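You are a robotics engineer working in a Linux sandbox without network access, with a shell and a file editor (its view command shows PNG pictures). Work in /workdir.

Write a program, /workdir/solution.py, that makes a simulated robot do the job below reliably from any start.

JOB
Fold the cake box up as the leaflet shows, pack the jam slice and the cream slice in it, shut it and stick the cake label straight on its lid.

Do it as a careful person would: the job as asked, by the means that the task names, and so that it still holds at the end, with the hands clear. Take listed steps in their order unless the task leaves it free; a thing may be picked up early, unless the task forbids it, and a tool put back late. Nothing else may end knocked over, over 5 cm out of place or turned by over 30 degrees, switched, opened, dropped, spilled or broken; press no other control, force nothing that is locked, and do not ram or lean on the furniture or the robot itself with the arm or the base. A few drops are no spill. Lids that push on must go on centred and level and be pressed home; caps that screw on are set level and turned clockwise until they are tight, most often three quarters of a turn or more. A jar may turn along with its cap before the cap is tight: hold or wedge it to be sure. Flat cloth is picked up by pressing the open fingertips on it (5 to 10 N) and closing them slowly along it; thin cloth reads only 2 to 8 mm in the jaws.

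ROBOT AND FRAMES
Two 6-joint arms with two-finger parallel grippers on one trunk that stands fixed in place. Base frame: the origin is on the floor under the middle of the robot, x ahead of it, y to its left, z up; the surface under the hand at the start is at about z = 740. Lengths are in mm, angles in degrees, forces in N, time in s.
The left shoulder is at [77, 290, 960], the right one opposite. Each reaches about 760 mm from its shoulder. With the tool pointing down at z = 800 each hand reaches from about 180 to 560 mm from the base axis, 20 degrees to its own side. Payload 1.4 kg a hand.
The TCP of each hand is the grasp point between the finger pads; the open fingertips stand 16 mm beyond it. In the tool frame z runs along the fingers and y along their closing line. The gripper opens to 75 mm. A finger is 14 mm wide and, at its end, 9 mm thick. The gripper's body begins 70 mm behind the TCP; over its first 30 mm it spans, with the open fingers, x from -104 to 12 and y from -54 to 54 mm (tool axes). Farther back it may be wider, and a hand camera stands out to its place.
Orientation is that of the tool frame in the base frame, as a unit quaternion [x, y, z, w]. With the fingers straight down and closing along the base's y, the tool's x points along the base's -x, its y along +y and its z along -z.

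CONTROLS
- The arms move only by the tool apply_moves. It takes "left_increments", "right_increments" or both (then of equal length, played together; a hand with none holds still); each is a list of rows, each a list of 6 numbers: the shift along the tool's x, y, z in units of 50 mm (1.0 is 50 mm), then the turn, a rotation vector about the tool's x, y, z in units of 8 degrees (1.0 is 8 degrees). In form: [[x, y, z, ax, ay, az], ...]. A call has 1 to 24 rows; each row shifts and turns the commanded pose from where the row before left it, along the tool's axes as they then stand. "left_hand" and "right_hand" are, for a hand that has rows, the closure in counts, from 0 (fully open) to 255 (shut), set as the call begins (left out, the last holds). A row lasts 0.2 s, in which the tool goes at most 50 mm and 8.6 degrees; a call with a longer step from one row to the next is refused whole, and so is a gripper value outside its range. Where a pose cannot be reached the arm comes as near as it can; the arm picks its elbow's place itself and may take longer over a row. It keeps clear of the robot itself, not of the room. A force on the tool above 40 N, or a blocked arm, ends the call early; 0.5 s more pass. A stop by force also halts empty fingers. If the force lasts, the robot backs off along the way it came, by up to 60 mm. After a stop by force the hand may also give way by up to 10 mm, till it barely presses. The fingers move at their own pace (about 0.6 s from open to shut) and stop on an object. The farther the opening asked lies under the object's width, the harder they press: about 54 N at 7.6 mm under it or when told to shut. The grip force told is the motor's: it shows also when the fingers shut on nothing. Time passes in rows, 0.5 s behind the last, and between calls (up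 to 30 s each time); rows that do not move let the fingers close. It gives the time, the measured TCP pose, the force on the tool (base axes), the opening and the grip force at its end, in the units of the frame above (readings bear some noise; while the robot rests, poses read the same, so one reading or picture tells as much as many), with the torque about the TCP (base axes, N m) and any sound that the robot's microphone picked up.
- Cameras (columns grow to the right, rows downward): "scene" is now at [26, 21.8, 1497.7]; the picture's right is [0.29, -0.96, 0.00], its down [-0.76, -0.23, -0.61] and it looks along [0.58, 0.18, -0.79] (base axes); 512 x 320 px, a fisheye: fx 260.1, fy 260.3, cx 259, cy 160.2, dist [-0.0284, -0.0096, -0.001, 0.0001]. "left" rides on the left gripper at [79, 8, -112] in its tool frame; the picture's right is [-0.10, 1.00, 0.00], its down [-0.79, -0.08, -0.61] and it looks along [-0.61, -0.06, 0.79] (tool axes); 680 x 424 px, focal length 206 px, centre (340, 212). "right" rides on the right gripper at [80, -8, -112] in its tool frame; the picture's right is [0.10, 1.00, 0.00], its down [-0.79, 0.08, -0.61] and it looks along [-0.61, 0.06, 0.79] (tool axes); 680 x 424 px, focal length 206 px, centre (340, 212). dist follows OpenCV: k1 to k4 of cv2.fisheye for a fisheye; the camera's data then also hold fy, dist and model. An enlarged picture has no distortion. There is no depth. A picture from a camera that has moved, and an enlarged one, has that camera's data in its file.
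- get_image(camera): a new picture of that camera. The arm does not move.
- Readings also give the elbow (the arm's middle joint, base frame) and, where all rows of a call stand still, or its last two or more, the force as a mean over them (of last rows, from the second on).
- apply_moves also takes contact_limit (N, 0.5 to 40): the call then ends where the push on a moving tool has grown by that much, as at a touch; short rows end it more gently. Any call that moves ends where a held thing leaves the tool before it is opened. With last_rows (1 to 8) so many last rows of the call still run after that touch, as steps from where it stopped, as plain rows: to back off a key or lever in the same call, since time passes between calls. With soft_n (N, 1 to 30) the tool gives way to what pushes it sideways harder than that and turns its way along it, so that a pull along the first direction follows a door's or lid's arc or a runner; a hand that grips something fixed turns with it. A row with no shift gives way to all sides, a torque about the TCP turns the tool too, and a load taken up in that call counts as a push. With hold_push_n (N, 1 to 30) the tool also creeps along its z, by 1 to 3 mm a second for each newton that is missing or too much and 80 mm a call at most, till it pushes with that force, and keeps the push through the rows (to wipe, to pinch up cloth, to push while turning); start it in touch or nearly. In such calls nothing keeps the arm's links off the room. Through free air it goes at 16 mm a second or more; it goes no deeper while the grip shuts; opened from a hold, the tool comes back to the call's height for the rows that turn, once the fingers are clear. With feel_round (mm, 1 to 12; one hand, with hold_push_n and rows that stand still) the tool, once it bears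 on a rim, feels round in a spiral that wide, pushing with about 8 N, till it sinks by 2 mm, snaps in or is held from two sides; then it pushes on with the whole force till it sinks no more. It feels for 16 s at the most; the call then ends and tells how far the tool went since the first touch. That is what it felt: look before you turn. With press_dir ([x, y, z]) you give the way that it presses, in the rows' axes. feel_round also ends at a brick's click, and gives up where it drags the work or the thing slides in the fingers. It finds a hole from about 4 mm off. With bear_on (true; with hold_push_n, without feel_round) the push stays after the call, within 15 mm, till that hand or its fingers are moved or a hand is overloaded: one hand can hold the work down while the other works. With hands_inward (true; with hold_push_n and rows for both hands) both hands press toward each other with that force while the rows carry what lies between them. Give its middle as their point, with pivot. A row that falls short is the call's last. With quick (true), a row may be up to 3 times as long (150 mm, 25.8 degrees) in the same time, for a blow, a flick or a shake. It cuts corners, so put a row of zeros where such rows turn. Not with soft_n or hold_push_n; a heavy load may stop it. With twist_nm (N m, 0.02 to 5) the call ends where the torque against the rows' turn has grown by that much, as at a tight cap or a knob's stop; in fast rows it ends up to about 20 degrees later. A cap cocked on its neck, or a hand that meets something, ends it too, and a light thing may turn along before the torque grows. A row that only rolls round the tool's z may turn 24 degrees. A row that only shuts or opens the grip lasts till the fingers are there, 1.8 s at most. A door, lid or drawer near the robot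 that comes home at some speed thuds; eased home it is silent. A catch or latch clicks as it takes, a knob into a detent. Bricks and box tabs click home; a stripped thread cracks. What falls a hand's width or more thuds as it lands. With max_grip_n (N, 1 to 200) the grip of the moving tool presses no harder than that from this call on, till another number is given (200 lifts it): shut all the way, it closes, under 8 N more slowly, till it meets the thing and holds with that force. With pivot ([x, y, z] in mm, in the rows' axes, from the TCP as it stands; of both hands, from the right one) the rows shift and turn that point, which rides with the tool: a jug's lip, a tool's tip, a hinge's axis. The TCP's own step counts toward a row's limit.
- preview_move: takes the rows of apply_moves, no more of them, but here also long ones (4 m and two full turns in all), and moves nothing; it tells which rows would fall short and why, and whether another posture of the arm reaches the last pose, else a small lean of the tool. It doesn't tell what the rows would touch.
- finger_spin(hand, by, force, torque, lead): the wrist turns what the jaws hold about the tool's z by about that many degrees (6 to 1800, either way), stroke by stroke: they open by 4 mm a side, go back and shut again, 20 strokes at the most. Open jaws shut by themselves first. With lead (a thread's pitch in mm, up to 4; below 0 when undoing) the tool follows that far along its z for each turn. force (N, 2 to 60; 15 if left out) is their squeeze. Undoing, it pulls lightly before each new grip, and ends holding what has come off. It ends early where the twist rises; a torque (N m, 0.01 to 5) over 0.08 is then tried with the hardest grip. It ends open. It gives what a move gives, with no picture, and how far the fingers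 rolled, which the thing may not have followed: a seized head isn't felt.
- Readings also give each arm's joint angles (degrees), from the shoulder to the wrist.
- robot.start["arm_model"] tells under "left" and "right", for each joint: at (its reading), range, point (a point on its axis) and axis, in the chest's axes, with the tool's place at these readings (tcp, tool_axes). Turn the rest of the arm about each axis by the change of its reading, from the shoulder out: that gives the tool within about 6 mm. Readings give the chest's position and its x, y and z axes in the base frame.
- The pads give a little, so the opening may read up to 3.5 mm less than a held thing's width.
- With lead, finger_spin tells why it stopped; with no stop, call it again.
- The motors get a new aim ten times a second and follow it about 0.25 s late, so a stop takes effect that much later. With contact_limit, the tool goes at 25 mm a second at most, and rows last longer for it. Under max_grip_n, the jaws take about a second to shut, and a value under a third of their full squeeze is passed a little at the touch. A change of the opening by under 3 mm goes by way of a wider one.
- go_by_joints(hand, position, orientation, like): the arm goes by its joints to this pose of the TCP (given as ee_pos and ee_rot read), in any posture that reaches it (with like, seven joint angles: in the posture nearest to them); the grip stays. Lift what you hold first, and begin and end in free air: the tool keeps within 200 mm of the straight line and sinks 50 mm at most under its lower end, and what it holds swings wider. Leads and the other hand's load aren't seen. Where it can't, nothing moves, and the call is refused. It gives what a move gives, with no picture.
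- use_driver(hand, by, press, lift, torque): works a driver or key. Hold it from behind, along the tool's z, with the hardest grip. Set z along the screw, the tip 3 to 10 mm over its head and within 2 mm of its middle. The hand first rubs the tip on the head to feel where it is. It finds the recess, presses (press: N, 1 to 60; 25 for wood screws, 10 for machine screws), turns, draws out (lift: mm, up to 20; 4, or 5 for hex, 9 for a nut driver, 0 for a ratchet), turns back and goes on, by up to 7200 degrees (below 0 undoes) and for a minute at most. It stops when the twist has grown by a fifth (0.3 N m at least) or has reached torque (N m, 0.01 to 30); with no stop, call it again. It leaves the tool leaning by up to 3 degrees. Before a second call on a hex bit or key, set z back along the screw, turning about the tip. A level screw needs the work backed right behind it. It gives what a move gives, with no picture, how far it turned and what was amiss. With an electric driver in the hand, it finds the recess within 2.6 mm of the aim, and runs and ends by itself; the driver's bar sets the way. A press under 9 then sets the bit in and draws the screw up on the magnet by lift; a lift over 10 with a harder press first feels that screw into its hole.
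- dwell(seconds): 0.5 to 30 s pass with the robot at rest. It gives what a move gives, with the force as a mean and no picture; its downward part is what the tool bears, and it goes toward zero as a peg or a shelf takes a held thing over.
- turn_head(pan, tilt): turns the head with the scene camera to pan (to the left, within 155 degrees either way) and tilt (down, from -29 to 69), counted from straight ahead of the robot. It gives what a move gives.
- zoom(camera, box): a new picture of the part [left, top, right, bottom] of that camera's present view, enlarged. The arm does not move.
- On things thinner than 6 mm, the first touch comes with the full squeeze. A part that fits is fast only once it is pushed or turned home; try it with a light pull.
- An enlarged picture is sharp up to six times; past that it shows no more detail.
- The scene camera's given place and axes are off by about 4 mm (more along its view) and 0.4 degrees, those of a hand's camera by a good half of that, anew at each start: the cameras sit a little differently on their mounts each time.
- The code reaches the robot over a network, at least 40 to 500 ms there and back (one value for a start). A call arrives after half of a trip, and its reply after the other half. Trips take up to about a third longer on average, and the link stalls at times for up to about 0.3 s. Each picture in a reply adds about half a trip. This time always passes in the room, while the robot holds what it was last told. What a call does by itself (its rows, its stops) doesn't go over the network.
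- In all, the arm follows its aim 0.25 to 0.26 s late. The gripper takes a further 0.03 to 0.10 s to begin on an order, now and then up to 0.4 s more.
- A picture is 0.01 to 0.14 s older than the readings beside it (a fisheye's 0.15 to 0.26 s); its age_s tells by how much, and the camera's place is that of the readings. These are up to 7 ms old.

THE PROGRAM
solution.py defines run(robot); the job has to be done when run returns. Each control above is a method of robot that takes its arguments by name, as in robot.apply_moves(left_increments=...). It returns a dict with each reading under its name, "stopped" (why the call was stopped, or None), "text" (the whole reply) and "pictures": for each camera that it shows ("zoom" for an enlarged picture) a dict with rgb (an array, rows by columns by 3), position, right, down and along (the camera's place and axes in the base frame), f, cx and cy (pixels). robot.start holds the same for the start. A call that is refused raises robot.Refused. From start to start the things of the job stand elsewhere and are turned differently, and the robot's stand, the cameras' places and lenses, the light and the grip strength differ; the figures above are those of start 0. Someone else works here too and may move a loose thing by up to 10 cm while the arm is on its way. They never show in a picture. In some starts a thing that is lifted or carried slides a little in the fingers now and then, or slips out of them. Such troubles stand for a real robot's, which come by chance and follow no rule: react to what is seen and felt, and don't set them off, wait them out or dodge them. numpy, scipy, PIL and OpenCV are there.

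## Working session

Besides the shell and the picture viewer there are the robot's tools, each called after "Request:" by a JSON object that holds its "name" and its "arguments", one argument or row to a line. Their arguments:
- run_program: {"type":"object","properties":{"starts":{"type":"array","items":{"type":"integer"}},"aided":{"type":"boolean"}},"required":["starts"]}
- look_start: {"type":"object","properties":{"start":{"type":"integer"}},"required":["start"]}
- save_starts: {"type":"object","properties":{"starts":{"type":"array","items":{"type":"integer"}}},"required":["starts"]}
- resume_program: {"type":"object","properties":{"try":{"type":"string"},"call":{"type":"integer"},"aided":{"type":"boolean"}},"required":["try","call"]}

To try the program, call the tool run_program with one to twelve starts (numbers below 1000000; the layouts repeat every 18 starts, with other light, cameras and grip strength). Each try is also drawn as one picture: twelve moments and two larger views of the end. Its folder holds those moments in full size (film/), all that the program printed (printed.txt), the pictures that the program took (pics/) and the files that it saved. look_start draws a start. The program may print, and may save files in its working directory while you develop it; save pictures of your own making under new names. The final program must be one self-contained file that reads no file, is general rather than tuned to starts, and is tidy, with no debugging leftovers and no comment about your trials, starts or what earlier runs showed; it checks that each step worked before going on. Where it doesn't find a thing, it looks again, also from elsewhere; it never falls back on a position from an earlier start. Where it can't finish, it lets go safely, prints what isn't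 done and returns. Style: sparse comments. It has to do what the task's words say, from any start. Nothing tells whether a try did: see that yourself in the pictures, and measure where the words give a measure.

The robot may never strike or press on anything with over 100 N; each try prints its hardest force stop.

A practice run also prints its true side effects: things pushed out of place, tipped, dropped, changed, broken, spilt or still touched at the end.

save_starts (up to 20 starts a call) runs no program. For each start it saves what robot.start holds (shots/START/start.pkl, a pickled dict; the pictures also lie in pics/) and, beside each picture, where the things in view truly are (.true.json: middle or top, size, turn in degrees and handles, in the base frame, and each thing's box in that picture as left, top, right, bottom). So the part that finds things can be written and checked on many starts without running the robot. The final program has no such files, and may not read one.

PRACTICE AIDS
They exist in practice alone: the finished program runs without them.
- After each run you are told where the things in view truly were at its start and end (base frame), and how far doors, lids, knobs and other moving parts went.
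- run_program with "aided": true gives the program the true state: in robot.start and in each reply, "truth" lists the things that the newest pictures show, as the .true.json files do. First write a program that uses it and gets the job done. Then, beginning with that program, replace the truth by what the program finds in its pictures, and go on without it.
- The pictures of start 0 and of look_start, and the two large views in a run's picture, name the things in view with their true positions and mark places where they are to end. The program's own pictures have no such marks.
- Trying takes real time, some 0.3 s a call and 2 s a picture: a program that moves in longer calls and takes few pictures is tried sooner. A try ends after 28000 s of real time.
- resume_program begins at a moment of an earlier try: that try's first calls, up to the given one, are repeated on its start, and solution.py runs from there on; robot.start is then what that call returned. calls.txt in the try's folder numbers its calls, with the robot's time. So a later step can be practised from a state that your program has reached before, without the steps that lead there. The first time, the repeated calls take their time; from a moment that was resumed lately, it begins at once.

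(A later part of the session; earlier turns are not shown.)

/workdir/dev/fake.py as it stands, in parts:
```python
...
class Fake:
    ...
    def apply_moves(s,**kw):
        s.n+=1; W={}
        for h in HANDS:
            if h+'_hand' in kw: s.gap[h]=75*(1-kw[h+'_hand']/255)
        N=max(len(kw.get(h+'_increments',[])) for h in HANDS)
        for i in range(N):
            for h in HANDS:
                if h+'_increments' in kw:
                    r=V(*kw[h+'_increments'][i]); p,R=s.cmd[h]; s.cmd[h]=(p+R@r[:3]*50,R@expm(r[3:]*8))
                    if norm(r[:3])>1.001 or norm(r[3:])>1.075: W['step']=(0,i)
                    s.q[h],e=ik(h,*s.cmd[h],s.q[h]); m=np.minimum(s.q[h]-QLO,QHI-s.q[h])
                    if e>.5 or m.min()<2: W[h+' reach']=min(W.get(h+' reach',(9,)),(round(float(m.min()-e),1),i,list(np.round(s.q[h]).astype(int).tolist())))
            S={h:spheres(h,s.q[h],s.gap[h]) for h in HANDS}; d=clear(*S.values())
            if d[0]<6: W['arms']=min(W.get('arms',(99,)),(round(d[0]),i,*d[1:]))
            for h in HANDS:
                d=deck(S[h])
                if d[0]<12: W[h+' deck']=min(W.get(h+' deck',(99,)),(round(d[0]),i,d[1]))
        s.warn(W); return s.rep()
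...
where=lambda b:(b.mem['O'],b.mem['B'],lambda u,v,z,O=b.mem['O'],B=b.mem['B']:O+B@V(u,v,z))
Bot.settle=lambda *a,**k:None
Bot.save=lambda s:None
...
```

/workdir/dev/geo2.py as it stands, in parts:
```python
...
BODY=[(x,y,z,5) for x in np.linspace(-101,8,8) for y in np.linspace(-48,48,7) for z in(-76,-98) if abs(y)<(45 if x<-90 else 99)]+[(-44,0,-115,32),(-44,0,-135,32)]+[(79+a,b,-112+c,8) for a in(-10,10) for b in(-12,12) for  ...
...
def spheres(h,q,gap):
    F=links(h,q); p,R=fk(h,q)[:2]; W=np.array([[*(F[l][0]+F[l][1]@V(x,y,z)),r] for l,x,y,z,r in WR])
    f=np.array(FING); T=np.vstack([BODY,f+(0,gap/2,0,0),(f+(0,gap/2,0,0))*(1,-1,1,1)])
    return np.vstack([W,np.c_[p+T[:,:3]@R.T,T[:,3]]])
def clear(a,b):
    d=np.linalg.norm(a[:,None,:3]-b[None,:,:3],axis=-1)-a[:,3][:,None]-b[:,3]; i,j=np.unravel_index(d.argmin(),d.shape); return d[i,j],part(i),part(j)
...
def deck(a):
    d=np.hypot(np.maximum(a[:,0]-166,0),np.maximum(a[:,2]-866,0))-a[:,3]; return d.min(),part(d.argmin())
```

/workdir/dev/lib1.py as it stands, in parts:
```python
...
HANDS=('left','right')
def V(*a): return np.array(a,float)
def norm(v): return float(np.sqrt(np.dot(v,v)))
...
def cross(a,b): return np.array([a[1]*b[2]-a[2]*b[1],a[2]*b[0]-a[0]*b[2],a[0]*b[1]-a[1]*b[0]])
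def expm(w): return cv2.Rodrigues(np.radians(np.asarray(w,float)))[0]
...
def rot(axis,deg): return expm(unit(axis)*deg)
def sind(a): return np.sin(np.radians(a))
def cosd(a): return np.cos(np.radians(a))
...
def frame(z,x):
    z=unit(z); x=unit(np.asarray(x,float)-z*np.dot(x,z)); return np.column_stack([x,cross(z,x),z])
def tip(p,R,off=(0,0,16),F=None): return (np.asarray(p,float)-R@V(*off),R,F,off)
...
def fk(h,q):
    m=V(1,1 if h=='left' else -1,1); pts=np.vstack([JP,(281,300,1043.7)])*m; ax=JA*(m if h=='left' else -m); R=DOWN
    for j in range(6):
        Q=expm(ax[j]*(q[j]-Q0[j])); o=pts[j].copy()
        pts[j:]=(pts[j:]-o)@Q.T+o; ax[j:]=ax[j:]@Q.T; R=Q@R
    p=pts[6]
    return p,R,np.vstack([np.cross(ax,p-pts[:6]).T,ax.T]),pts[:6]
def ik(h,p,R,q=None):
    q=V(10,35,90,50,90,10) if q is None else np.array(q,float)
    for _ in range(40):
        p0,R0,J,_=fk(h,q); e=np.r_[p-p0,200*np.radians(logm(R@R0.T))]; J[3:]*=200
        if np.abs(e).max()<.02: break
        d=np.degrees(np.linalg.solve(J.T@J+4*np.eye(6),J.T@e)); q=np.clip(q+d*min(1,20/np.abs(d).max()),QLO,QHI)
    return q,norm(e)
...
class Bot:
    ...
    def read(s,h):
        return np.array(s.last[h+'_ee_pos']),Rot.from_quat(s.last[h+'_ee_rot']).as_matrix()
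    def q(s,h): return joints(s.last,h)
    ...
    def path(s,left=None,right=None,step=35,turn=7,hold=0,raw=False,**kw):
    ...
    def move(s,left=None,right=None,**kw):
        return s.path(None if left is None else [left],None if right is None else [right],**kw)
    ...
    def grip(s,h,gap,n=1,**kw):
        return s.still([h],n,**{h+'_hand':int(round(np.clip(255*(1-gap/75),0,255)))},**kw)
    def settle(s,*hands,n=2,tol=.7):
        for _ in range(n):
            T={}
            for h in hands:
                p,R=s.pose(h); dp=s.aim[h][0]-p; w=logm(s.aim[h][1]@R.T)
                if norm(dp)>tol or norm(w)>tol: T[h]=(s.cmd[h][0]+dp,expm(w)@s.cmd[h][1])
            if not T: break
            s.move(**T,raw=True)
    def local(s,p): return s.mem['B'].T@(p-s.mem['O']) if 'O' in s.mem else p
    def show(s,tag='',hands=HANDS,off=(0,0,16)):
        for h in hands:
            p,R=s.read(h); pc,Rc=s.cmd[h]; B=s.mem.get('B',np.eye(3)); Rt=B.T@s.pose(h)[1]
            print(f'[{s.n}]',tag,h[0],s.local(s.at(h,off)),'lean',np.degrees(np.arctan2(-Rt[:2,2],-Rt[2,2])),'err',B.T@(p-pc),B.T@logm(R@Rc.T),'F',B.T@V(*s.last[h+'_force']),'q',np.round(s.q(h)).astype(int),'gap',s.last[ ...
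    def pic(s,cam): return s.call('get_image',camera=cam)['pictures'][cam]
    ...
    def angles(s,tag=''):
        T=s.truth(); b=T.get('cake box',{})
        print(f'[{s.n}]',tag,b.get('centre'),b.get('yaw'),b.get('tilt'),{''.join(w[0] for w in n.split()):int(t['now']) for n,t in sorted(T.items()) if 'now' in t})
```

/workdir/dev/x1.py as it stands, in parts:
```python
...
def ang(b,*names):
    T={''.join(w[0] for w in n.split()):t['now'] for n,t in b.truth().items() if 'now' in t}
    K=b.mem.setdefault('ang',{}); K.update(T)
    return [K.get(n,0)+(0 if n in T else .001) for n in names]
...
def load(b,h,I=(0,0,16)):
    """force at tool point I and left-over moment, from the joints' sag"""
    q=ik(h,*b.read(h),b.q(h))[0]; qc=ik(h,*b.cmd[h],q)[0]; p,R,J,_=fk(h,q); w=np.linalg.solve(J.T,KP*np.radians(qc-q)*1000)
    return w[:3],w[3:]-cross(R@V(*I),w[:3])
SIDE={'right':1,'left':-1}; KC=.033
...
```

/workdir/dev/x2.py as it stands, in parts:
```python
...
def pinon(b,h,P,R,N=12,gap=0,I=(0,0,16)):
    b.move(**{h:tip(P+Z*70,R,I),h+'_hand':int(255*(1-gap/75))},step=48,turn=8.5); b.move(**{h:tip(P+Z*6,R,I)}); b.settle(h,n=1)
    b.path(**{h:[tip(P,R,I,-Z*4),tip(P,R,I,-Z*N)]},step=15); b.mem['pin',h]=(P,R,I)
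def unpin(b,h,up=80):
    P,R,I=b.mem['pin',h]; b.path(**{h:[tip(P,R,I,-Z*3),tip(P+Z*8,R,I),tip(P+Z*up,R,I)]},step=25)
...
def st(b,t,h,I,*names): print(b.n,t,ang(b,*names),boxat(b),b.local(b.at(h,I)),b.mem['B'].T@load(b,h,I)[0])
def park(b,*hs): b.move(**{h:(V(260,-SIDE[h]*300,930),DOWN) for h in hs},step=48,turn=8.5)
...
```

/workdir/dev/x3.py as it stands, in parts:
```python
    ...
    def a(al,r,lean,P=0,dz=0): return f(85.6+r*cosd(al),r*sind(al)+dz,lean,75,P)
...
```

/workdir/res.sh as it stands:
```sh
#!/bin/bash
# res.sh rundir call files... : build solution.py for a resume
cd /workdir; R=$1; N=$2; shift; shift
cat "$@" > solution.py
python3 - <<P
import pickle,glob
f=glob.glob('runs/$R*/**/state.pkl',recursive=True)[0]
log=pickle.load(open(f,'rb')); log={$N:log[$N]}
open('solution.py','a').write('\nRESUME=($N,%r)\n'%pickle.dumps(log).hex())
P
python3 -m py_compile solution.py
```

View /workdir/runs/045_start3/film.png

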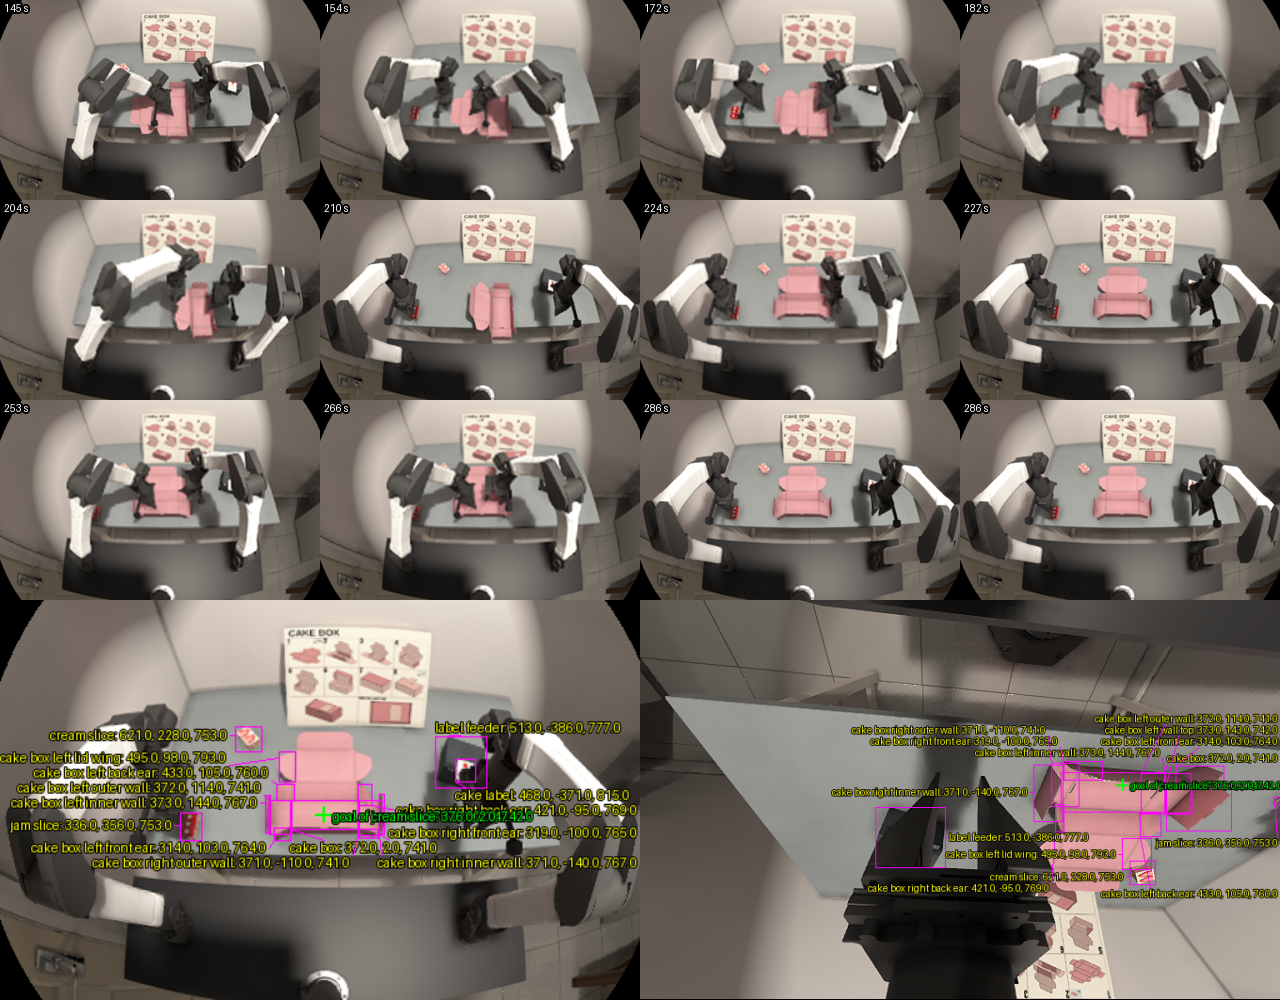

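```bash
cd /workdir && cat > dev/ha.py <<'E'
import pickle,glob,sys,numpy as np
h=pickle.load(open(glob.glob(f'runs/{sys.argv[1]}*/hist.pkl')[0],'rb')); a,z=int(sys.argv[2]),int(sys.argv[3]); N=sys.argv[4:]
for e in h:
    if a<=e[0]<=z:
        r=e[4]; T={''.join(w[0] for w in t['name'].replace('cake box ','').split()):t.get('now') for t in r.get('truth',[])}
        bx=[(t['centre'],t['yaw']) for t in r.get('truth',[]) if t['name']=='cake box']
        print(e[0],e[1][:5],r.get('clock'),[T.get(n) for n in N],bx,r.get('left_ee_pos'),r.get('right_ee_pos'))
E
python3 dev/ha.py 045 147 163 bw l tf; cat dev/geo2.py | head -40
```

```text
147 get_i None [73.2, None, 33.9] [([349.0, -95.0, 741.0], -2.0)] None None
148 apply 213.5 [73.2, -35.6, 33.9] [([349.0, -95.0, 741.0], -2.0)] [263.0, 298.8, 927.6] [487.7, -103.6, 852.1]
149 apply 214.4 [73.2, -35.6, 33.9] [([349.0, -95.0, 741.0], -2.0)] [263.0, 299.0, 927.6] [488.2, -102.3, 818.2]
150 apply 215.2 [73.2, -35.6, 33.9] [([349.0, -95.0, 741.0], -2.0)] [263.0, 298.9, 927.6] [480.4, -105.7, 804.5]
151 apply 216.2 [73.2, -35.6, 33.9] [([349.0, -95.0, 741.0], -2.0)] [263.0, 299.0, 927.6] [486.5, -102.3, 786.9]
152 apply 219.5 [73.1, -36.0, 33.9] [([348.0, -94.0, 741.0], -2.0)] [262.9, 299.0, 927.6] [486.2, -102.4, 784.9]
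153 apply 223.5 [73.1, -36.0, 33.9] [([372.0, 1.0, 741.0], -91.0)] [262.8, 299.0, 927.5] [369.7, -139.3, 783.6]
154 apply 224.7 [73.1, -36.1, 33.9] [([372.0, 1.0, 741.0], -91.0)] [262.8, 299.0, 927.5] [369.2, -139.1, 783.6]
155 apply 225.6 [73.1, -36.1, 33.9] [([372.0, 1.0, 741.0], -91.0)] [262.8, 299.1, 927.5] [369.4, -138.8, 832.5]
156 apply 227.2 [None, None, None] [([372.0, 1.0, 741.0], -91.0)] [262.8, 299.1, 927.5] [261.6, -298.6, 930.7]
157 get_i None [None, None, None] [([372.0, 1.0, 741.0], -91.0)] None None
158 apply 229.3 [73.1, -36.1, 33.9] [([372.0, 1.0, 741.0], -91.0)] [368.0, 35.4, 833.6] [261.8, -298.6, 930.5]
159 apply 230.2 [70.2, -37.2, None] [([373.0, 1.0, 749.0], -91.0)] [368.4, 34.7, 772.1] [261.8, -298.5, 930.5]
160 apply 231.0 [60.1, -37.8, None] [([372.0, 1.0, 745.0], -91.0)] [367.0, 33.5, 767.2] [261.8, -298.5, 930.5]
161 apply 232.8 [49.8, -38.4, None] [([372.0, 2.0, 741.0], -91.0)] [366.7, 36.2, 759.4] [261.7, -298.5, 930.5]
162 apply 234.3 [49.7, -38.4, None] [([372.0, 2.0, 741.0], -91.0)] [366.9, 36.6, 759.2] [300.8, -90.2, 837.2]
163 apply 235.1 [49.7, -38.4, None] [([372.0, 2.0, 741.0], -91.0)] [366.9, 36.5, 759.2] [298.4, -89.1, 836.1]
def links(h,q):
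    m=V(1,1 if h=='left' else -1,1); pts=JP*m; ax=JA*(m if h=='left' else -m); R=np.eye(3); F=[]
    for j in range(6):
        Q=expm(ax[j]*(q[j]-Q0[j])); o=pts[j].copy()
        pts[j:]=(pts[j:]-o)@Q.T+o; ax[j:]=ax[j:]@Q.T; R=Q@R
        F.append((o,R*m))
    return F[2:]
WR=[(0,0,0,0,40),(0,60,0,30,38),(0,120,0,50,36),(0,180,5,55,37),(0,245,0,60,35),(1,1,-35,-13,30),(1,1,20,0,30),(1,63,1,-50,39),(1,68,-5,-76,34),(1,74,0,-81,31),(2,-31,-10,-6,27),(2,-45,-3,-16,31),(2,20,8,5,43)]
BODY=[(x,y,z,5) for x in np.linspace(-101,8,8) for y in np.linspace(-48,48,7) for z in(-76,-98) if abs(y)<(45 if x<-90 else 99)]+[(-44,0,-115,32),(-44,0,-135,32)]+[(79+a,b,-112+c,8) for a in(-10,10) for b in(-12,12) for c in(-12,8)]+[(52,0,-122,9),(25,0,-115,9)]
FING=[(x,y,z,3) for z in np.linspace(13,-68,10) for x in np.linspace(4.5,-4.5-.8*(13-z),5) for y in(3,5+.06*(13-z))]
def spheres(h,q,gap):
    F=links(h,q); p,R=fk(h,q)[:2]; W=np.array([[*(F[l][0]+F[l][1]@V(x,y,z)),r] for l,x,y,z,r in WR])
    f=np.array(FING); T=np.vstack([BODY,f+(0,gap/2,0,0),(f+(0,gap/2,0,0))*(1,-1,1,1)])
    return np.vstack([W,np.c_[p+T[:,:3]@R.T,T[:,3]]])
def clear(a,b):
    d=np.linalg.norm(a[:,None,:3]-b[None,:,:3],axis=-1)-a[:,3][:,None]-b[:,3]; i,j=np.unravel_index(d.argmin(),d.shape); return d[i,j],part(i),part(j)
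def part(i): return 'arm%d'%WR[i][0] if i<len(WR) else 'cam' if len(WR)+len(BODY)-10<=i<len(WR)+len(BODY) else 'body' if i<len(WR)+len(BODY) else 'fing'
def deck(a):
    d=np.hypot(np.maximum(a[:,0]-166,0),np.maximum(a[:,2]-866,0))-a[:,3]; return d.min(),part(d.argmin())
```

```bash
cd /workdir && cat dev/vis0.py dev/cal.py | cut -c1-220
```

```text
TABLE=740.0
def outline():
    arc=[(51.3+22*np.cos(a),212.1+22*np.sin(a)) for a in np.radians(np.arange(0,91,15))]
    notch=[(10.5*np.sin(a),-98+10.5*np.cos(a)) for a in np.radians(np.arange(0,91,22.5))]
    ear=[(83.5,97),(100,95.5),(125.2,81),(125.2,53),(121,48.6)]
    side=[(125,46.9),(138,46.9),(138,44.2),(193.3,41.2),(193.3,9),(195.2,8.5)]
    half=notch+[(83.5,-98)]+[(u,-v) for u,v in ear+side]+(ear+side)[::-1]+[(83.5,98),(77.5,98),(77.5,100.5),(84,101.6),(90.7,104.1),(100.7,111.6),(110.7,123.1),(121.4,138.3),(121.4,167.8),(77.5,182.6),(77.5,187.5),(73.3,
    return np.array(half+[(-u,v) for u,v in half[::-1][:-1]])
def samples(poly,step=5):
    P=[];N=[]
    for a,b in zip(poly,np.roll(poly,-1,0)):
        L=np.linalg.norm(b-a)
        if L<5: continue
        d=(b-a)/L; n=max(1,int(L/step))
        for t in (np.arange(n)+.5)/n: P.append(a+(b-a)*t); N.append((d[1],-d[0]))
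    P,N=np.array(P),np.array(N)
    return np.c_[P,np.full(len(P),1.5)],np.c_[N,np.zeros(len(N))]
OUT_P,OUT_N=samples(outline())
def campose(c): return V(*c['position']),np.column_stack([c['right'],c['down'],c['along']])
def withpose(c,p,R): return dict(c,position=p,right=R[:,0],down=R[:,1],along=R[:,2])
def sample(img,uv):
    uv=(uv-.5).astype(np.float32)
    return cv2.remap(img,uv[...,0],uv[...,1],cv2.INTER_LINEAR,borderMode=cv2.BORDER_REPLICATE)
def pink_edges(c,P,N,reach,mask=None):
    """offset (px) of the card's edge along each projected normal"""
    img=c['rgb'].astype(np.float32); H,W=img.shape[:2]
    uv=proj(c,P); t=proj(c,P+np.cross(Z,N))-uv; n=np.c_[t[:,1],-t[:,0]]; n/=np.linalg.norm(n,axis=1)[:,None]
    n*=np.sign(((proj(c,P+N)-uv)*n).sum(1))[:,None]
    s=np.arange(-reach-4,reach+4.01,.5); G=uv[:,None]+n[:,None]*s[None,:,None]
    rgb=sample(img,G); D=rgb[...,0]-rgb[...,1]; S=rgb.sum(-1)+30; C=D/S
    g=(D[:,:-4]-D[:,4:])[:,6:-6]; ci,co=C[:,:-16],C[:,16:]
    g=g/S[:,:-16]*((ci>.06)&(ci<.2)&(co<.045))
    k=g.argmax(1); i=np.arange(len(k)); kk=np.clip(k,1,g.shape[1]-2)
    a,b,d=g[i,kk-1],g[i,kk],g[i,kk+1]
    off=s[8:-8][k]+np.clip(.25*(a-d)/np.minimum(a-2*b+d,-1e-6),-.5,.5)
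    E=uv+n*off[:,None]
    ok=(g[i,k]>.02)&(E>5).all(1)&(E<(W-5,H-5)).all(1)&((P-c['position'])@c['along']>20)
    if mask is not None: ok&=sample(mask,E[None])[0]<.5
    return E,n,ok
def fit_camera(c,O,B,mask=None,reaches=(30,16,8,4,3)):
    p,R=campose(c); P=O+OUT_P@B.T; N=OUT_N@B.T
    for reach in reaches:
        E,n,ok=pink_edges(withpose(c,p,R),P,N,reach,mask)
        for it in range(6):
            f=lambda x:((proj(withpose(c,p+x[:3],Rot.from_rotvec(x[3:]/200).as_matrix()@R),P[ok])-E[ok])*n[ok]).sum(1)
            r=f(np.zeros(6)); J=np.array([(f(e*.01)-r)/.01 for e in np.eye(6)]).T
            w=1/(1+(r/(reach/6 if it>1 else reach/2))**2)
            x=-np.linalg.solve(J.T@(J*w[:,None])+.01*np.eye(6),J.T@(w*r))
            p=p+x[:3]; R=Rot.from_rotvec(x[3:]/200).as_matrix()@R
    good=np.abs(r)<1
    return p,R,good.sum(),ok.sum(),np.sqrt(np.mean(r[good]**2)),(E[ok],r,ok)
from scipy.optimize import least_squares
def own_mask(c):
    dark=(c['rgb'].astype(int).sum(-1)<170).astype(np.uint8); dark[:170]=0; dark[:,:165]=0; dark[:,515:]=0
    return cv2.dilate(dark,np.ones((7,7),np.uint8)).astype(np.float32)
def true_cam(b,h,c):
    tp,tR=b.read(h); a,A=b.pose(h); p0,R0=campose(c); m=b.mem.get('mount',{}).get(h,np.zeros(6))
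    return withpose(c,a+A@(tR.T@(p0-tp)+m[:3]),A@expm(m[3:])@tR.T@R0)
def bundle(shots,O,B):
    def res(x):
        out=[x[:2]/15,x[2:3]/3]; D=rot(Z,x[2])
        for k,h in enumerate(HANDS):
            off,m=x[3+12*k:9+12*k],x[9+12*k:15+12*k]
            out+=[off/V(1,1,1.2,2,2,3),m[:3]/1.5,m[3:]/.2]
            for hh,q,cp,cR,p,R in shots:
                if hh!=h: continue
                a,A=fk(h,q+off)[:2]; p=O+V(x[0],x[1],0)+D@(p-O); E=D@R@(A@expm(m[3:])@cR).T
                out+=[(p-E@A@(cp+m[:3])-a)/1.,logm(E)/.3]
        return np.concatenate(out)
    r=least_squares(res,np.zeros(27),loss='soft_l1',f_scale=2); return r.x,r.fun
def calibrate(b,O,B):
    shots=[]; C=O+B@V(0,30,0)
    for h,s in(('right',-1),('left',1)):
        for dx,dy,z,yaw,side,back in((-70,70,870,0,0,0),(-30,110,850,70,0,0),(-40,40,840,-35,30,0),(0,60,840,20,10,20),(-50,100,830,100,25,5)):
            R=rot(X,-s*side)@rot(Y,-back)@rot(Z,-s*yaw)@DOWN; p=V(max(C[0]+dx,290),C[1]+s*dy,z)
            for _ in range(12):
                if ik(h,p,R)[1]<.1 and ik(h,p,R)[0][3]<80: break
                p+=unit(V(77,s*290,z)-p)*15
            b.move(**{h:(p,R)},step=48,turn=8.5,hold=1); c=b.pic(h)
            cp,cR,good,n,rms,_=fit_camera(true_cam(b,h,c),O,B,own_mask(c))
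            tp,tR=b.read(h); p0,R0=campose(c); print(h,good,n,round(rms,2))
            if good>60: shots.append((h,ik(h,tp,tR,b.q(h))[0],tR.T@(p0-tp),tR.T@R0,cp,cR))
        b.move(**{h:(V(250,s*330,960),DOWN)},step=48,turn=8.5)
    x,r=bundle(shots,O,B); np.set_printoptions(precision=2); print(x[:3],'\n',x[3:15],'\n',x[15:],'rms',np.sqrt((r**2).mean())); np.set_printoptions(precision=1)
    b.off={'left':x[3:9],'right':x[15:21]}; b.mem.update(mount={'left':x[9:15],'right':x[21:27]},O=O+V(x[0],x[1],0),B=rot(Z,x[2])@B); pickle.dump(shots,open('shots.pkl','wb'))
```

```bash
cd /workdir && cat > dev/card.py <<'E'
def mirror(half): return half+[(-u,v) for u,v in half[::-1]]
def panel_table():
    notch=[(10.5*sind(a),-98+10.5*cosd(a)) for a in(0,45,90)]
    corner=[(51.3+22*cosd(a),212.1+22*sind(a)) for a in(0,30,60,90)]
    ear=[(83.3,48.6),(121,48.6),(125.2,53),(125.2,81),(100,95.5),(83.3,97)]
    wing=[(77.3,100.5),(84,101.6),(90.7,104.1),(100.7,111.6),(121.4,138.3),(121.4,167.8),(77.3,182.6)]
    T={'base':(None,None,None,mirror([(85.6,-46),(85.6,46)])),
       'fw':('base',(0,-46),(0,-1),mirror(notch+[(83.3,-98),(83.3,-46)])),
       'bw':('base',(0,46),(0,1),mirror([(83.3,46),(83.3,98)])),
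       'l':('bw',(0,98),(0,1),mirror([(77.3,98),(77.3,187.6)])),
       'tf':('l',(0,187.6),(0,1),mirror([(73.3,187.6)]+corner))}
    for n,s in(('r',1),('l',-1)):
        for name,parent,u,poly in(('fe','fw',83.3,[(u,-v) for u,v in ear]),('be','bw',83.3,ear),('lw','l',77.3,wing),
                ('ow','base',85.6,[(85.6,-47),(137.9,-47),(137.9,47),(85.6,47)]),
                ('wt',n+'ow',137.9,[(137.9,-44.2),(142.6,-44),(142.6,44),(137.9,44.2)]),
                ('iw',n+'wt',142.6,[(142.6,-44),(193.3,-41.2),(193.3,41.2),(142.6,44)])):
            T[n+name]=(parent,(s*u,0),(s,0),[(s*a,c) for a,c in poly])
    return T
PANELS=panel_table()
def fold(A):
    """turn and shift of every panel in the box's frame, for the hinge angles A"""
    F={}
    for name,(parent,at,out,_) in PANELS.items():
        if parent is None: F[name]=(np.eye(3),Z*.75); continue
        R,t=F[parent]; Q=expm(V(out[1],-out[0],0)*A.get(name,0)); h=V(*at,0); F[name]=(R@Q,t+R@(h-Q@h))
    return F
E
cat >> dev/geo2.py <<'E'
FTIP=[(x,y,z,1.5) for z in np.linspace(14.5,-68,22) for x in np.linspace(6,-6-.8*(14.5-z),int(3+(14.5-z)/7)) for y in(1.5,6.5+.12*(14.5-z))]
def hand_cloud(p,R,gap):
    f=np.array(FTIP); T=np.vstack([BODY,f+(0,gap/2,0,0),(f+(0,gap/2,0,0))*(1,-1,1,1)])
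    return p+T[:,:3]@R.T,T
def card_hits(p,R,gap,O,B,A,margin=2,skip=8):
    P,T=hand_cloud(p,R,gap); P=(P-O)@B; out={}
    for name,(Q,t) in fold(A).items():
        poly=np.array(PANELS[name][3],float); L=(P-t)@Q; a=poly; d=np.roll(poly,-1,0)-a; ok=(d**2).sum(1)>0; a,d=a[ok],d[ok]
        w=L[:,None,:2]-a; s=np.clip((w*d).sum(-1)/(d*d).sum(-1),0,1); e=np.linalg.norm(w-s[...,None]*d,axis=-1).min(1)
        cr=((a[:,1]>L[:,1:2])!=(a[:,1]+d[:,1]>L[:,1:2]))&(w[...,0]<w[...,1]*d[:,0]/np.where(d[:,1]==0,1e-9,d[:,1])); e[cr.sum(1)%2==1]=0
        D=np.hypot(e,L[:,2])-.75-T[:,3]; D[T[:,2]>16-skip]=99; i=D.argmin()
        if D[i]<margin: out[name]=(int(round(D[i])),'up%d'%(16-T[i,2]))
    return out
E
python3 - <<'E'
s=open('/workdir/dev/fake.py').read()
s=s.replace("""                d=clear(*S.values())
                if d[0]<6: W['P arms']""","""                if 'A' in BOT[0].mem:
                    for h in T:
                        for nm_,v_ in card_hits(*fk(h,q[h])[:2],gap[h],BOT[0].mem['O'],BOT[0].mem['B'],BOT[0].mem['A']).items():
                            if nm_ not in BOT[0].mem.get('touch',()): W[h[0]+'>'+nm_]=min(W.get(h[0]+'>'+nm_,(99,)),(*v_,k))
                d=clear(*S.values())
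                if d[0]<6: W['P arms']""")
s=s.replace("Bot.settle=","BOT=[]; _i=Bot.__init__\ndef _j(s,r): _i(s,r); BOT.append(s)\nBot.__init__=_j\nBot.settle=")
open('/workdir/dev/fake.py','w').write(s)
s=open('/workdir/dev/lib1.py').read()
s=s.replace("    def local(s,p)","    def expect(s,*touch,**A): s.mem.setdefault('A',{}).update(A); s.mem['touch']=touch\n    def local(s,p)")
open('/workdir/dev/lib1.py','w').write(s)
E
cat > dev/t_hold.py <<'E'
exec(open('dev/lib1.py').read()); exec(open('dev/card.py').read()); exec(open('dev/geo2.py').read())
O=V(372,0,740); B=rot(Z,-90); U,Vv=B[:,0],B[:,1]; W=lambda u,v,z:O+B@V(u,v,z)
A=dict(fw=84,bw=73,l=-36,tf=34,lfe=-29,rfe=-29,liw=83,lwt=9,riw=83,rwt=9)
for u in(-35,-50):
  for v in(-8,-18):
    for lean in(20,30):
      for back in(0,10,20):
        for yaw in(0,-30):
            R=rot(Vv,-lean)@rot(U,back)@rot(Z,yaw)@frame(-Z,-Vv); p=tip(W(u,v,1.5),R,(0,8,16))[0]; q,e=ik('left',p,R)
            hits=card_hits(p,R,0,O,B,A,6); hits.pop('base',0)
            if not hits: print(u,v,lean,back,yaw,np.round(q),round(e),round(deck(spheres('left',q,0))[0]))
E
python3 dev/t_hold.py
```

```text
-35 -8 20 0 -30 [ 34.  43. 100.  25.  74.   6.] 0 103
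-35 -8 20 10 0 [ 33.  37. 113.  11.  79.  37.] 0 78
-35 -8 20 10 -30 [ 37.  36. 112.  11.  80.  10.] 0 80
-35 -8 20 20 0 [ 36.  32. 123.  -3.  87.  41.] 0 58
-35 -8 30 0 -30 [ 30.  40. 108.  16.  64.   4.] 0 103
-35 -8 30 10 0 [ 29.  36. 119.  -0.  70.  37.] 0 78
-35 -8 30 10 -30 [ 33.  35. 119.   0.  71.  10.] 0 80
-35 -8 30 20 0 [ 32.  32. 130. -16.  78.  41.] 0 58
-35 -18 20 0 -30 [ 35.  41. 103.  24.  74.   7.] 0 93
-35 -18 20 10 0 [ 34.  36. 115.   9.  80.  38.] 0 68
-35 -18 20 10 -30 [ 38.  35. 114.  10.  81.  11.] 0 70
-35 -18 30 0 -30 [ 31.  39. 110.  14.  65.   5.] 0 93
-35 -18 30 10 0 [ 30.  35. 122.  -2.  70.  37.] 0 68
-35 -18 30 10 -30 [ 34.  34. 122.  -1.  72.  11.] 0 70
-50 -8 20 0 -30 [ 32.  41. 103.  25.  73.   4.] 0 103
-50 -8 20 10 0 [ 32.  36. 115.  10.  79.  35.] 0 78
-50 -8 20 10 -30 [ 35.  35. 114.  11.  80.   9.] 0 80
-50 -8 20 20 0 [ 34.  31. 126.  -4.  86.  39.] 0 58
-50 -8 30 0 -30 [ 29.  39. 110.  16.  64.   2.] 0 103
-50 -8 30 10 0 [ 27.  35. 121.  -0.  69.  35.] 0 78
-50 -8 30 10 -30 [ 31.  34. 121.  -0.  70.   8.] 0 80
-50 -8 30 20 0 [ 30.  31. 132. -16.  76.  40.] 0 58
-50 -18 20 0 -30 [ 33.  40. 106.  23.  73.   5.] 0 93
-50 -18 20 10 0 [ 32.  34. 118.   9.  79.  36.] 0 68
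-50 -18 20 10 -30 [ 36.  34. 117.   9.  80.   9.] 0 70
-50 -18 30 0 -30 [ 29.  38. 112.  14.  64.   3.] 0 93
-50 -18 30 10 0 [ 28.  34. 124.  -2.  69.  35.] 0 68
-50 -18 30 10 -30 [ 32.  32. 124.  -2.  71.   9.] 0 70
```

```bash
cd /workdir && cat > dev/x3.py <<'E'
def holder(b,h,u=42,v=-10,lean=30,N=14):
    O,B,W=where(b); U,Vv=B[:,0],B[:,1]; s=SIDE[h]
    pinon(b,h,W(s*u,v,1.5),rot(Vv,s*lean)@rot(Z,30*s)@frame(-Z,-Vv),N,I=(0,-8*s,16))
def cnt(gap): return int(255*(1-gap/75))
def ear(b,h,t,top=150):
    O,B,W=where(b); U,Vv=B[:,0],B[:,1]; s=SIDE[h]; nm=('fw',h[0]+'fe') if t<0 else('bw',h[0]+'be',h[0]+'lw','l')
    def e(wall,a,lean=0,up=0,yaw=None,r=32,z=25):
        d=Vv*t*cosd(wall)+Z*sind(wall); n=Z*cosd(wall)-Vv*t*sind(wall)
        P=W(s*83.3,t*46,.7)+d*z+(s*U*cosd(a)+n*sind(a))*r
        y=a if yaw is None else yaw; o=s*U*cosd(y)-t*Vv*sind(y); R=rot(cross(Z,o),lean)@frame(-Z,t*o)
        return tip(P-R[:,2]*up,R)
    w,a0=ang(b,*nm[:2]); I=(0,0,16); b.expect(**dict(zip(nm,ang(b,*nm))))
    k=dict(yaw=max(a0,14)) if t<0 else dict(lean=35,r=35); gap=36 if t<0 else 22
    b.move(**{h:e(w,a0,up=65,**k),h+'_hand':cnt(gap)},step=48,turn=8.5); b.move(**{h:e(w,a0,up=28,**k)}); b.settle(h,n=1); b.move(**{h:e(w,a0,**k)},step=15); st(b,'down',h,I,*nm)
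    b.expect(*nm[:2])
    if t<0: b.move(**{h:e(w,max(a0,14))},step=10)
    b.grip(h,0,1,max_grip_n=8); st(b,'grip',h,I,*nm); b.show('',[h])
    for w,a,l in((88,30,20),(90,60,8),(90,90,0),(90,120,0),(90,top,0),(90,100,0)):
        b.expect(*nm[:2],**{nm[0]:w,nm[1]:a}); b.move(**{h:e(w,max(a,a0),l*(t>0))},step=10); st(b,a,h,I,*nm)
    b.grip(h,24,1,max_grip_n=200); b.move(**{h:e(90,90,up=60)},step=20); st(b,'rest',h,I,*nm); b.expect(**{nm[0]:78,nm[1]:80})
def side(b,h):
    O,B,W=where(b); U,Vv=B[:,0],B[:,1]; s=SIDE[h]; nm=('fw','bw')+tuple(h[0]+n for n in('fe','be','ow','wt','iw'))
    def f(u,z,lean,gap,P=0,N=0): return tip(W(s*u,0,z),rot(Vv,s*lean)@frame(-Z,-Vv),(0,-s*gap/2,16),-s*U*P-Z*N)
    def a(al,r,lean,P=0,dz=0): return tip(W(s*(85.6+r*cosd(al)),0,r*sind(al)+dz),rot(Vv,s*lean)@frame(-Z,-Vv),(0,-s*37.5,16),-P*(s*U*cosd(al)+Z*sind(al)))
    I=(0,-s*37.5,16); b.expect(*nm[4:])
    b.move(**{h:f(153,80,0,75),h+'_hand':0},step=48,turn=8.5); b.settle(h,n=1); b.path(**{h:[f(153,5,0,75),f(151,0,0,75,0,5),f(143,0,0,75,3,5),f(143,0,0,75,6,4)]},step=12,hold=1); st(b,'down',h,I,*nm)
    for p in((8,57,0,5),(20,57,0,5),(35,56,0,5,-1),(50,55,0,3,-3),(65,54,0,2,-6),(78,52,5,1,-8),(88,44,20,0)):
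        b.move(**{h:a(*p)},step=6); st(b,p[0],h,I,*nm)
    b.move(**{h:f(86.5,43,45,75,1)},step=8); st(b,'tilt',h,I,*nm)
    for z,lean,gap in((43,45,58),(43,45,40),(42,20,40),(42,0,40),(28,0,28),(18,0,16)):
        b.move(**{h:f(86.5,z,lean,gap),h+'_hand':cnt(gap)},step=8,hold=1); st(b,(z,lean,gap),h,(0,-s*gap/2,16),*nm)
    b.move(**{h:f(86.5,18,0,6),h+'_hand':255},max_grip_n=20,hold=5); st(b,'shut',h,(0,0,16),*nm); b.show('',[h])
    b.move(**{h:f(86.5,16,0,6,0,10)},hold=2); st(b,'press',h,(0,0,16),*nm)
    b.move(**{h:f(86.5,17,0,6)}); b.grip(h,30,1,max_grip_n=200); st(b,'open',h,(0,0,16),*nm); b.move(**{h:f(86.5,90,0,6)},step=20); st(b,'rest',h,(0,0,16),*nm)
E
cat > dev/e31.py <<'E'
def run(robot):
    b=Bot(robot); b.mem['ang']=dict(fw=84,bw=73,l=-36,tf=34,lfe=-29,rfe=-29,liw=83,lwt=9,riw=83,rwt=9); b.expect(**b.mem['ang']); b.mem.update(O=V(372,1,740),B=rot(Z,-91))
    holder(b,'left'); ear(b,'right',-1); ear(b,'right',1); side(b,'right'); unpin(b,'left'); park(b,*HANDS); b.pic('scene'); b.angles()
E
./res.sh 045 157 dev/lib1.py dev/card.py dev/x1.py dev/x2.py dev/x3.py dev/e31.py; python3 dev/fake.py 045 157 2>&1 | tail -30 | cut -c1-250
```

```text
165 ['run:3', 'ear:-15'] {'r>riw': (-1, 'up25', 0)}
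168 ['run:3', 'ear:-15'] {'P arms': (-2, 0, 'body', 'body')}
169 ['run:3', 'ear:-15'] {'P arms': (-13, 0, 'arm1', 'arm1')}
170 ['run:3', 'ear:-15'] {'arms': (-6, 4, 'arm1', 'arm1')}
170 ['run:3', 'ear:-15'] {'P arms': (-11, 0, 'arm1', 'arm1')}
171 ['run:3', 'ear:-15'] {'arms': (-1, 0, 'arm1', 'arm1')}
174 ['run:3', 'ear:-20'] {'r>riw': (1, 'up9', 0)}
175 ['run:3', 'ear:-20'] {'r>riw': (-2, 'up17', 0)}
177 ['run:3', 'ear:-15'] {'r>rlw': (-1, 'up32', 0), 'r>riw': (0, 'up36', 0)}
178 ['run:3', 'ear:-15'] {'r>tf': (-5, 'up114', 0), 'r>l': (1, 'up92', 0)}
179 ['run:3', 'ear:-15'] {'r>l': (-5, 'up92', 0), 'r>tf': (-6, 'up114', 0), 'r>rlw': (-5, 'up92', 0)}
180 ['run:3', 'ear:-15'] {'r>l': (-5, 'up92', 0), 'r>tf': (-5, 'up114', 0), 'r>rlw': (-3, 'up92', 0)}
181 ['run:3', 'ear:-15'] {'r>l': (-6, 'up92', 0), 'r>tf': (-5, 'up114', 0), 'r>rlw': (-4, 'up92', 0), 'P arms': (3, 0, 'body', 'cam')}
182 ['run:3', 'ear:-15'] {'r>l': (-6, 'up92', 0), 'r>tf': (-5, 'up114', 0), 'r>rlw': (-2, 'up92', 0)}
184 ['run:3', 'ear:-14'] {'r>tf': (-5, 'up92', 0)}
186 ['run:3', 'side:-8'] {'r>l': (-5, 'up92', 2), 'r>rlw': (-5, 'up92', 1)}
187 ['run:3', 'side:-6'] {'r>l': (1, 'up92', 0), 'r>rlw': (1, 'up92', 0)}
199 ['run:3', 'side:-3'] {'r>rbe': (-1, 'up17', 0)}
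200 ['run:3', 'side:-3'] {'r>rfe': (2, 'up9', 0), 'r>rbe': (-2, 'up29', 0)}
201 ['run:3', 'side:-2'] {'r>rfe': (1, 'up9', 0), 'r>rbe': (-1, 'up9', 0)}
202 ['run:3', 'side:-1'] {'r>rfe': (1, 'up9', 0), 'r>rbe': (-1, 'up9', 0)}
203 ['run:3', 'side:0'] {'r>rfe': (1, 'up9', 0), 'r>rbe': (-1, 'up9', 0)}
206 ['run:3', 'unpin:-68'] {'l>llw': (1, 'up92', 0)}
dry run done
```

```bash
cd /workdir && python3 - <<'E'
s=open('dev/x3.py').read()
s=s.replace("u=42,v=-10,lean=30","u=42,v=-12,lean=35")
s=s.replace("((88,30,20),(90,60,8),(90,90,0),(90,120,0),(90,top,0),(90,100,0))","(((88,30,0),(90,60,0),(90,90,0),(90,120,-4),(90,top,-10),(90,100,0)) if t<0 else((85,30,25),(90,60,25),(90,90,22),(90,120,8),(90,top,-5),(90,100,22)))")
s=s.replace("l*(t>0)","l").replace("e(90,90,up=60)","e(90,90,22*(t>0),up=60)")
s=s.replace("rot(Vv,s*lean)@frame(-Z,-Vv),(0,-s*gap/2","rot(Vv,s*lean)@rot(U,12)@frame(-Z,-Vv),(0,-s*gap/2").replace("rot(Vv,s*lean)@frame(-Z,-Vv),(0,-s*37.5","rot(Vv,s*lean)@rot(U,12)@frame(-Z,-Vv),(0,-s*37.5")
open('dev/x3.py','w').write(s)
E
./res.sh 045 157 dev/lib1.py dev/card.py dev/x1.py dev/x2.py dev/x3.py dev/e31.py; python3 dev/fake.py 045 157 2>&1 | tail -30 | cut -c1-250
```

```text
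165 ['run:3', 'ear:-15'] {'r>riw': (-1, 'up25', 0)}
168 ['run:3', 'ear:-15'] {'P arms': (2, 0, 'body', 'body')}
169 ['run:3', 'ear:-15'] {'P arms': (-6, 0, 'body', 'body')}
170 ['run:3', 'ear:-15'] {'P arms': (-2, 0, 'body', 'body')}
174 ['run:3', 'ear:-20'] {'r>riw': (1, 'up9', 0)}
175 ['run:3', 'ear:-20'] {'r>riw': (-2, 'up17', 0)}
177 ['run:3', 'ear:-15'] {'r>riw': (-1, 'up36', 0)}
180 ['run:3', 'ear:-15'] {'r>tf': (-4, 'up114', 0), 'r>l': (-2, 'up92', 0)}
181 ['run:3', 'ear:-15'] {'r>l': (-5, 'up92', 0), 'r>tf': (-4, 'up92', 0), 'r>rlw': (-5, 'up92', 0)}
182 ['run:3', 'ear:-15'] {'r>l': (-4, 'up92', 0), 'r>tf': (-4, 'up114', 0), 'r>rlw': (-3, 'up92', 0)}
199 ['run:3', 'side:-3'] {'r>rfe': (2, 'up9', 0), 'r>rbe': (0, 'up13', 0)}
200 ['run:3', 'side:-3'] {'r>rfe': (1, 'up9', 0), 'r>rbe': (0, 'up21', 0)}
201 ['run:3', 'side:-2'] {'r>rfe': (-1, 'up9', 0), 'r>rbe': (-2, 'up9', 0)}
202 ['run:3', 'side:-1'] {'r>rfe': (-1, 'up9', 0), 'r>rbe': (-2, 'up9', 0)}
203 ['run:3', 'side:0'] {'r>rfe': (-1, 'up9', 0), 'r>rbe': (-2, 'up9', 0)}
206 ['run:3', 'unpin:-68'] {'l>llw': (0, 'up92', 0)}
dry run done
```

```bash
cd /workdir && sed -i 's/u=42,v=-12,lean=35/u=46,v=-14,lean=38/; s/(90,120,-4),(90,top,-10)/(90,120,-5),(90,top,-15)/' dev/x3.py && ./res.sh 045 157 dev/lib1.py dev/card.py dev/x1.py dev/x2.py dev/x3.py dev/e31.py; python3 dev/fake.py 045 157 2>&1 | grep -v "'r>" | cut -c1-250
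```

```text
159 ['run:3', 'holder:-31', 'pinon:-70'] {'l>liw': (2, 'up92', 0)}
206 ['run:3', 'unpin:-68'] {'l>llw': (-1, 'up92', 0), 'l>liw': (2, 'up92', 0)}
dry run done
```

Request:
{"name": "resume_program", "arguments": {
  "try": "045_start3",
  "call": 157,
  "aided": true
}}

```text
start 3: the program crashed; ended at 243 s after 11 calls; force stops 1, the hardest at 40 N; side effects: bx box right front ear is still touched; picture: runs/046_start3/film.png
truly, at the start (base frame, mm): cake box middle [407.0, -41.0, 741.0], turned -89.0 degrees; jam slice middle [354.0, 199.0, 753.0], turned -63.0 degrees; cake box inside top [411.0, -41.0, 742.0], turned -89.0 degrees; cream slice middle [621.0, 228.0, 753.0], turned -139.0 degrees; cake label middle [468.0, -371.0, 815.0], turned -108.0 degrees; cake box right front ear middle [339.0, -145.0, 741.0], turned to -0.0 degrees (shut 90.0, open 0.0); cake box left front ear middle [335.0, 61.0, 741.0], turned to -0.0 degrees (shut 90.0, open 0.0); cake box right outer wall middle [409.0, -153.0, 741.0], turned to -0.0 degrees (shut 90.0, open 0.0); cake box right wall top middle [409.0, -181.0, 741.0], turned to -0.0 degrees (shut 90.0, open 0.0); cake box front wall middle [335.0, -42.0, 741.0], turned to 0.0 degrees (shut 90.0, open 0.0); cake box right inner wall middle [410.0, -209.0, 741.0], turned to -0.0 degrees (shut 90.0, open 0.0); cake box left outer wall middle [405.0, 71.0, 741.0], turned to -0.0 degrees (shut 90.0, open 0.0); cake box left wall top middle [405.0, 99.0, 741.0], turned to -0.0 degrees (shut 90.0, open 0.0); cake box left inner wall middle [404.0, 127.0, 741.0], turned to -0.0 degrees (shut 90.0, open 0.0); cake box right back ear middle [479.0, -143.0, 741.0], turned to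 0.0 degrees (shut 90.0, open 0.0); cake box left back ear middle [475.0, 63.0, 741.0], turned to 0.0 degrees (shut 90.0, open 0.0)
truly, at the end (base frame, mm): cake box middle [376.0, 3.0, 742.0], turned -84.0 degrees; jam slice middle [336.0, 356.0, 753.0], turned -1.0 degrees; cake box inside top [380.0, 3.0, 743.0], turned -84.0 degrees; cream slice middle [621.0, 228.0, 753.0], turned -139.0 degrees; cake label middle [468.0, -371.0, 815.0], turned -108.0 degrees; cake box right front ear middle [344.0, -103.0, 768.0], turned to 12.9 degrees (shut 90.0, open 0.0); cake box right inner wall middle [390.0, -143.0, 769.0], turned to 76.1 degrees (shut 90.0, open 0.0); cake box right outer wall middle [387.0, -109.0, 743.0], turned to -0.6 degrees (shut 90.0, open 0.0); cake box front wall middle [329.0, -2.0, 768.0], turned to 87.9 degrees (shut 90.0, open 0.0); cake box right wall top middle [390.0, -137.0, 744.0], turned to 6.2 degrees (shut 90.0, open 0.0); cake box left outer wall middle [365.0, 114.0, 741.0], turned to 1.0 degrees (shut 90.0, open 0.0); cake box left front ear middle [310.0, 97.0, 765.0], turned to -28.9 degrees (shut 90.0, open 0.0); cake box back wall middle [430.0, 8.0, 767.0], turned to 72.0 degrees (shut 90.0, open 0.0); cake box left back ear middle [419.0, 111.0, 764.0], turned to -0.8 degrees (shut 90.0, open 0.0); cake box left inner wall middle [362.0, 143.0, 767.0], turned to 83.6 degrees (shut 90.0, open 0.0); cake box left wall top middle [362.0, 142.0, 742.0], turned to 9.0 degrees (shut 90.0, open 0.0)
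truly, parts that move: cake box right front ear turns from 90 (shut) to 0 (open) degrees: -0 at the start, -28.7 to 12.9 on the way, 12.9 at the end; cake box left front ear turns from 90 (shut) to 0 (open) degrees: -0 at the start, -29 to -0 on the way, -28.9 at the end; cake box right outer wall turns from 90 (shut) to 0 (open) degrees: -0 at the start, -0.6 to 0.9 on the way, -0.6 at the end; cake box right wall top turns from 90 (shut) to 0 (open) degrees: -0 at the start, -0 to 7.1 on the way, 6.2 at the end; cake box front wall turns from 90 (shut) to 0 (open) degrees: 0 at the start, 0 to 87.9 on the way, 87.9 at the end; cake box right inner wall turns from 90 (shut) to 0 (open) degrees: -0 at the start, -0 to 83.3 on the way, 76.1 at the end; cake box left outer wall turns from 90 (shut) to 0 (open) degrees: -0 at the start, -0.2 to 1 on the way, 1 at the end; cake box left wall top turns from 90 (shut) to 0 (open) degrees: -0 at the start, -0 to 9.1 on the way, 9 at the end
165 down [83.6, -28.7] ([372.0, 1.0, 741.0], -91.0, 0) [109.5 -62.5  25.6] [ 1.2 -0.7 -1.1]
167 grip [84.8, 8.6] ([373.0, 2.0, 741.0], -90.0, 0) [114.1 -42.8  27. ] [ 0.6  1.7 -0.8]
[167]  r [114.1 -42.8  27. ] lean [-0.2  0.2] err [-0.3 -1.6  0.6] [-0.2 -0.2 -0.4] F [-1.3  1.7  0.4] q [ 27  26 122  33  89 109] gap 2.6 8.9
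  [168] ['stopped in row 3 (left hand): the force on the tool passed its limit at 40 N (the readings are from after the stop); the commanded pose is now the measured one']
Traceback (most recent call last):
  File "solution.py", line 270, in run
    holder(b,'left'); ear(b,'right',-1); ear(b,'right',1); side(b,'right'); unpin(b,'left'); park(b,*HANDS); b.pic('scene'); b.angles()
                      ~~~^^^^^^^^^^^^^^
  File "solution.py", line 252, in ear
    b.expect(*nm[:2],**{nm[0]:w,nm[1]:a}); b.move(**{h:e(w,max(a,a0),l)},step=10); st(b,a,h,I,*nm)
                                           ~~~~~~^^^^^^^^^^^^^^^^^^^^^^^^^^^^^^^^
  File "solution.py", line 110, in move
    return s.path(None if left is None else [left],None if right is None else [right],**kw)
           ~~~~~~^^^^^^^^^^^^^^^^^^^^^^^^^^^^^^^^^^^^^^^^^^^^^^^^^^^^^^^^^^^^^^^^^^^^^^^^^^
  File "solution.py", line 106, in path
    s.call('apply_moves',**{h+'_increments':r[i:i+24] for h,r in rows.items()},**kw)
    ~~~~~~^^^^^^^^^^^^^^^^^^^^^^^^^^^^^^^^^^^^^^^^^^^^^^^^^^^^^^^^^^^^^^^^^^^^^^^^^^
  File "solution.py", line 68, in call
    if s.strict and name=='apply_moves' and (r['stopped'] or 'out of reach' in r['text']): raise RuntimeError('cut short')
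                                                                                           ^^^^^^^^^^^^^^^^^^^^^^^^^^^^^^^
RuntimeError: cut short
```

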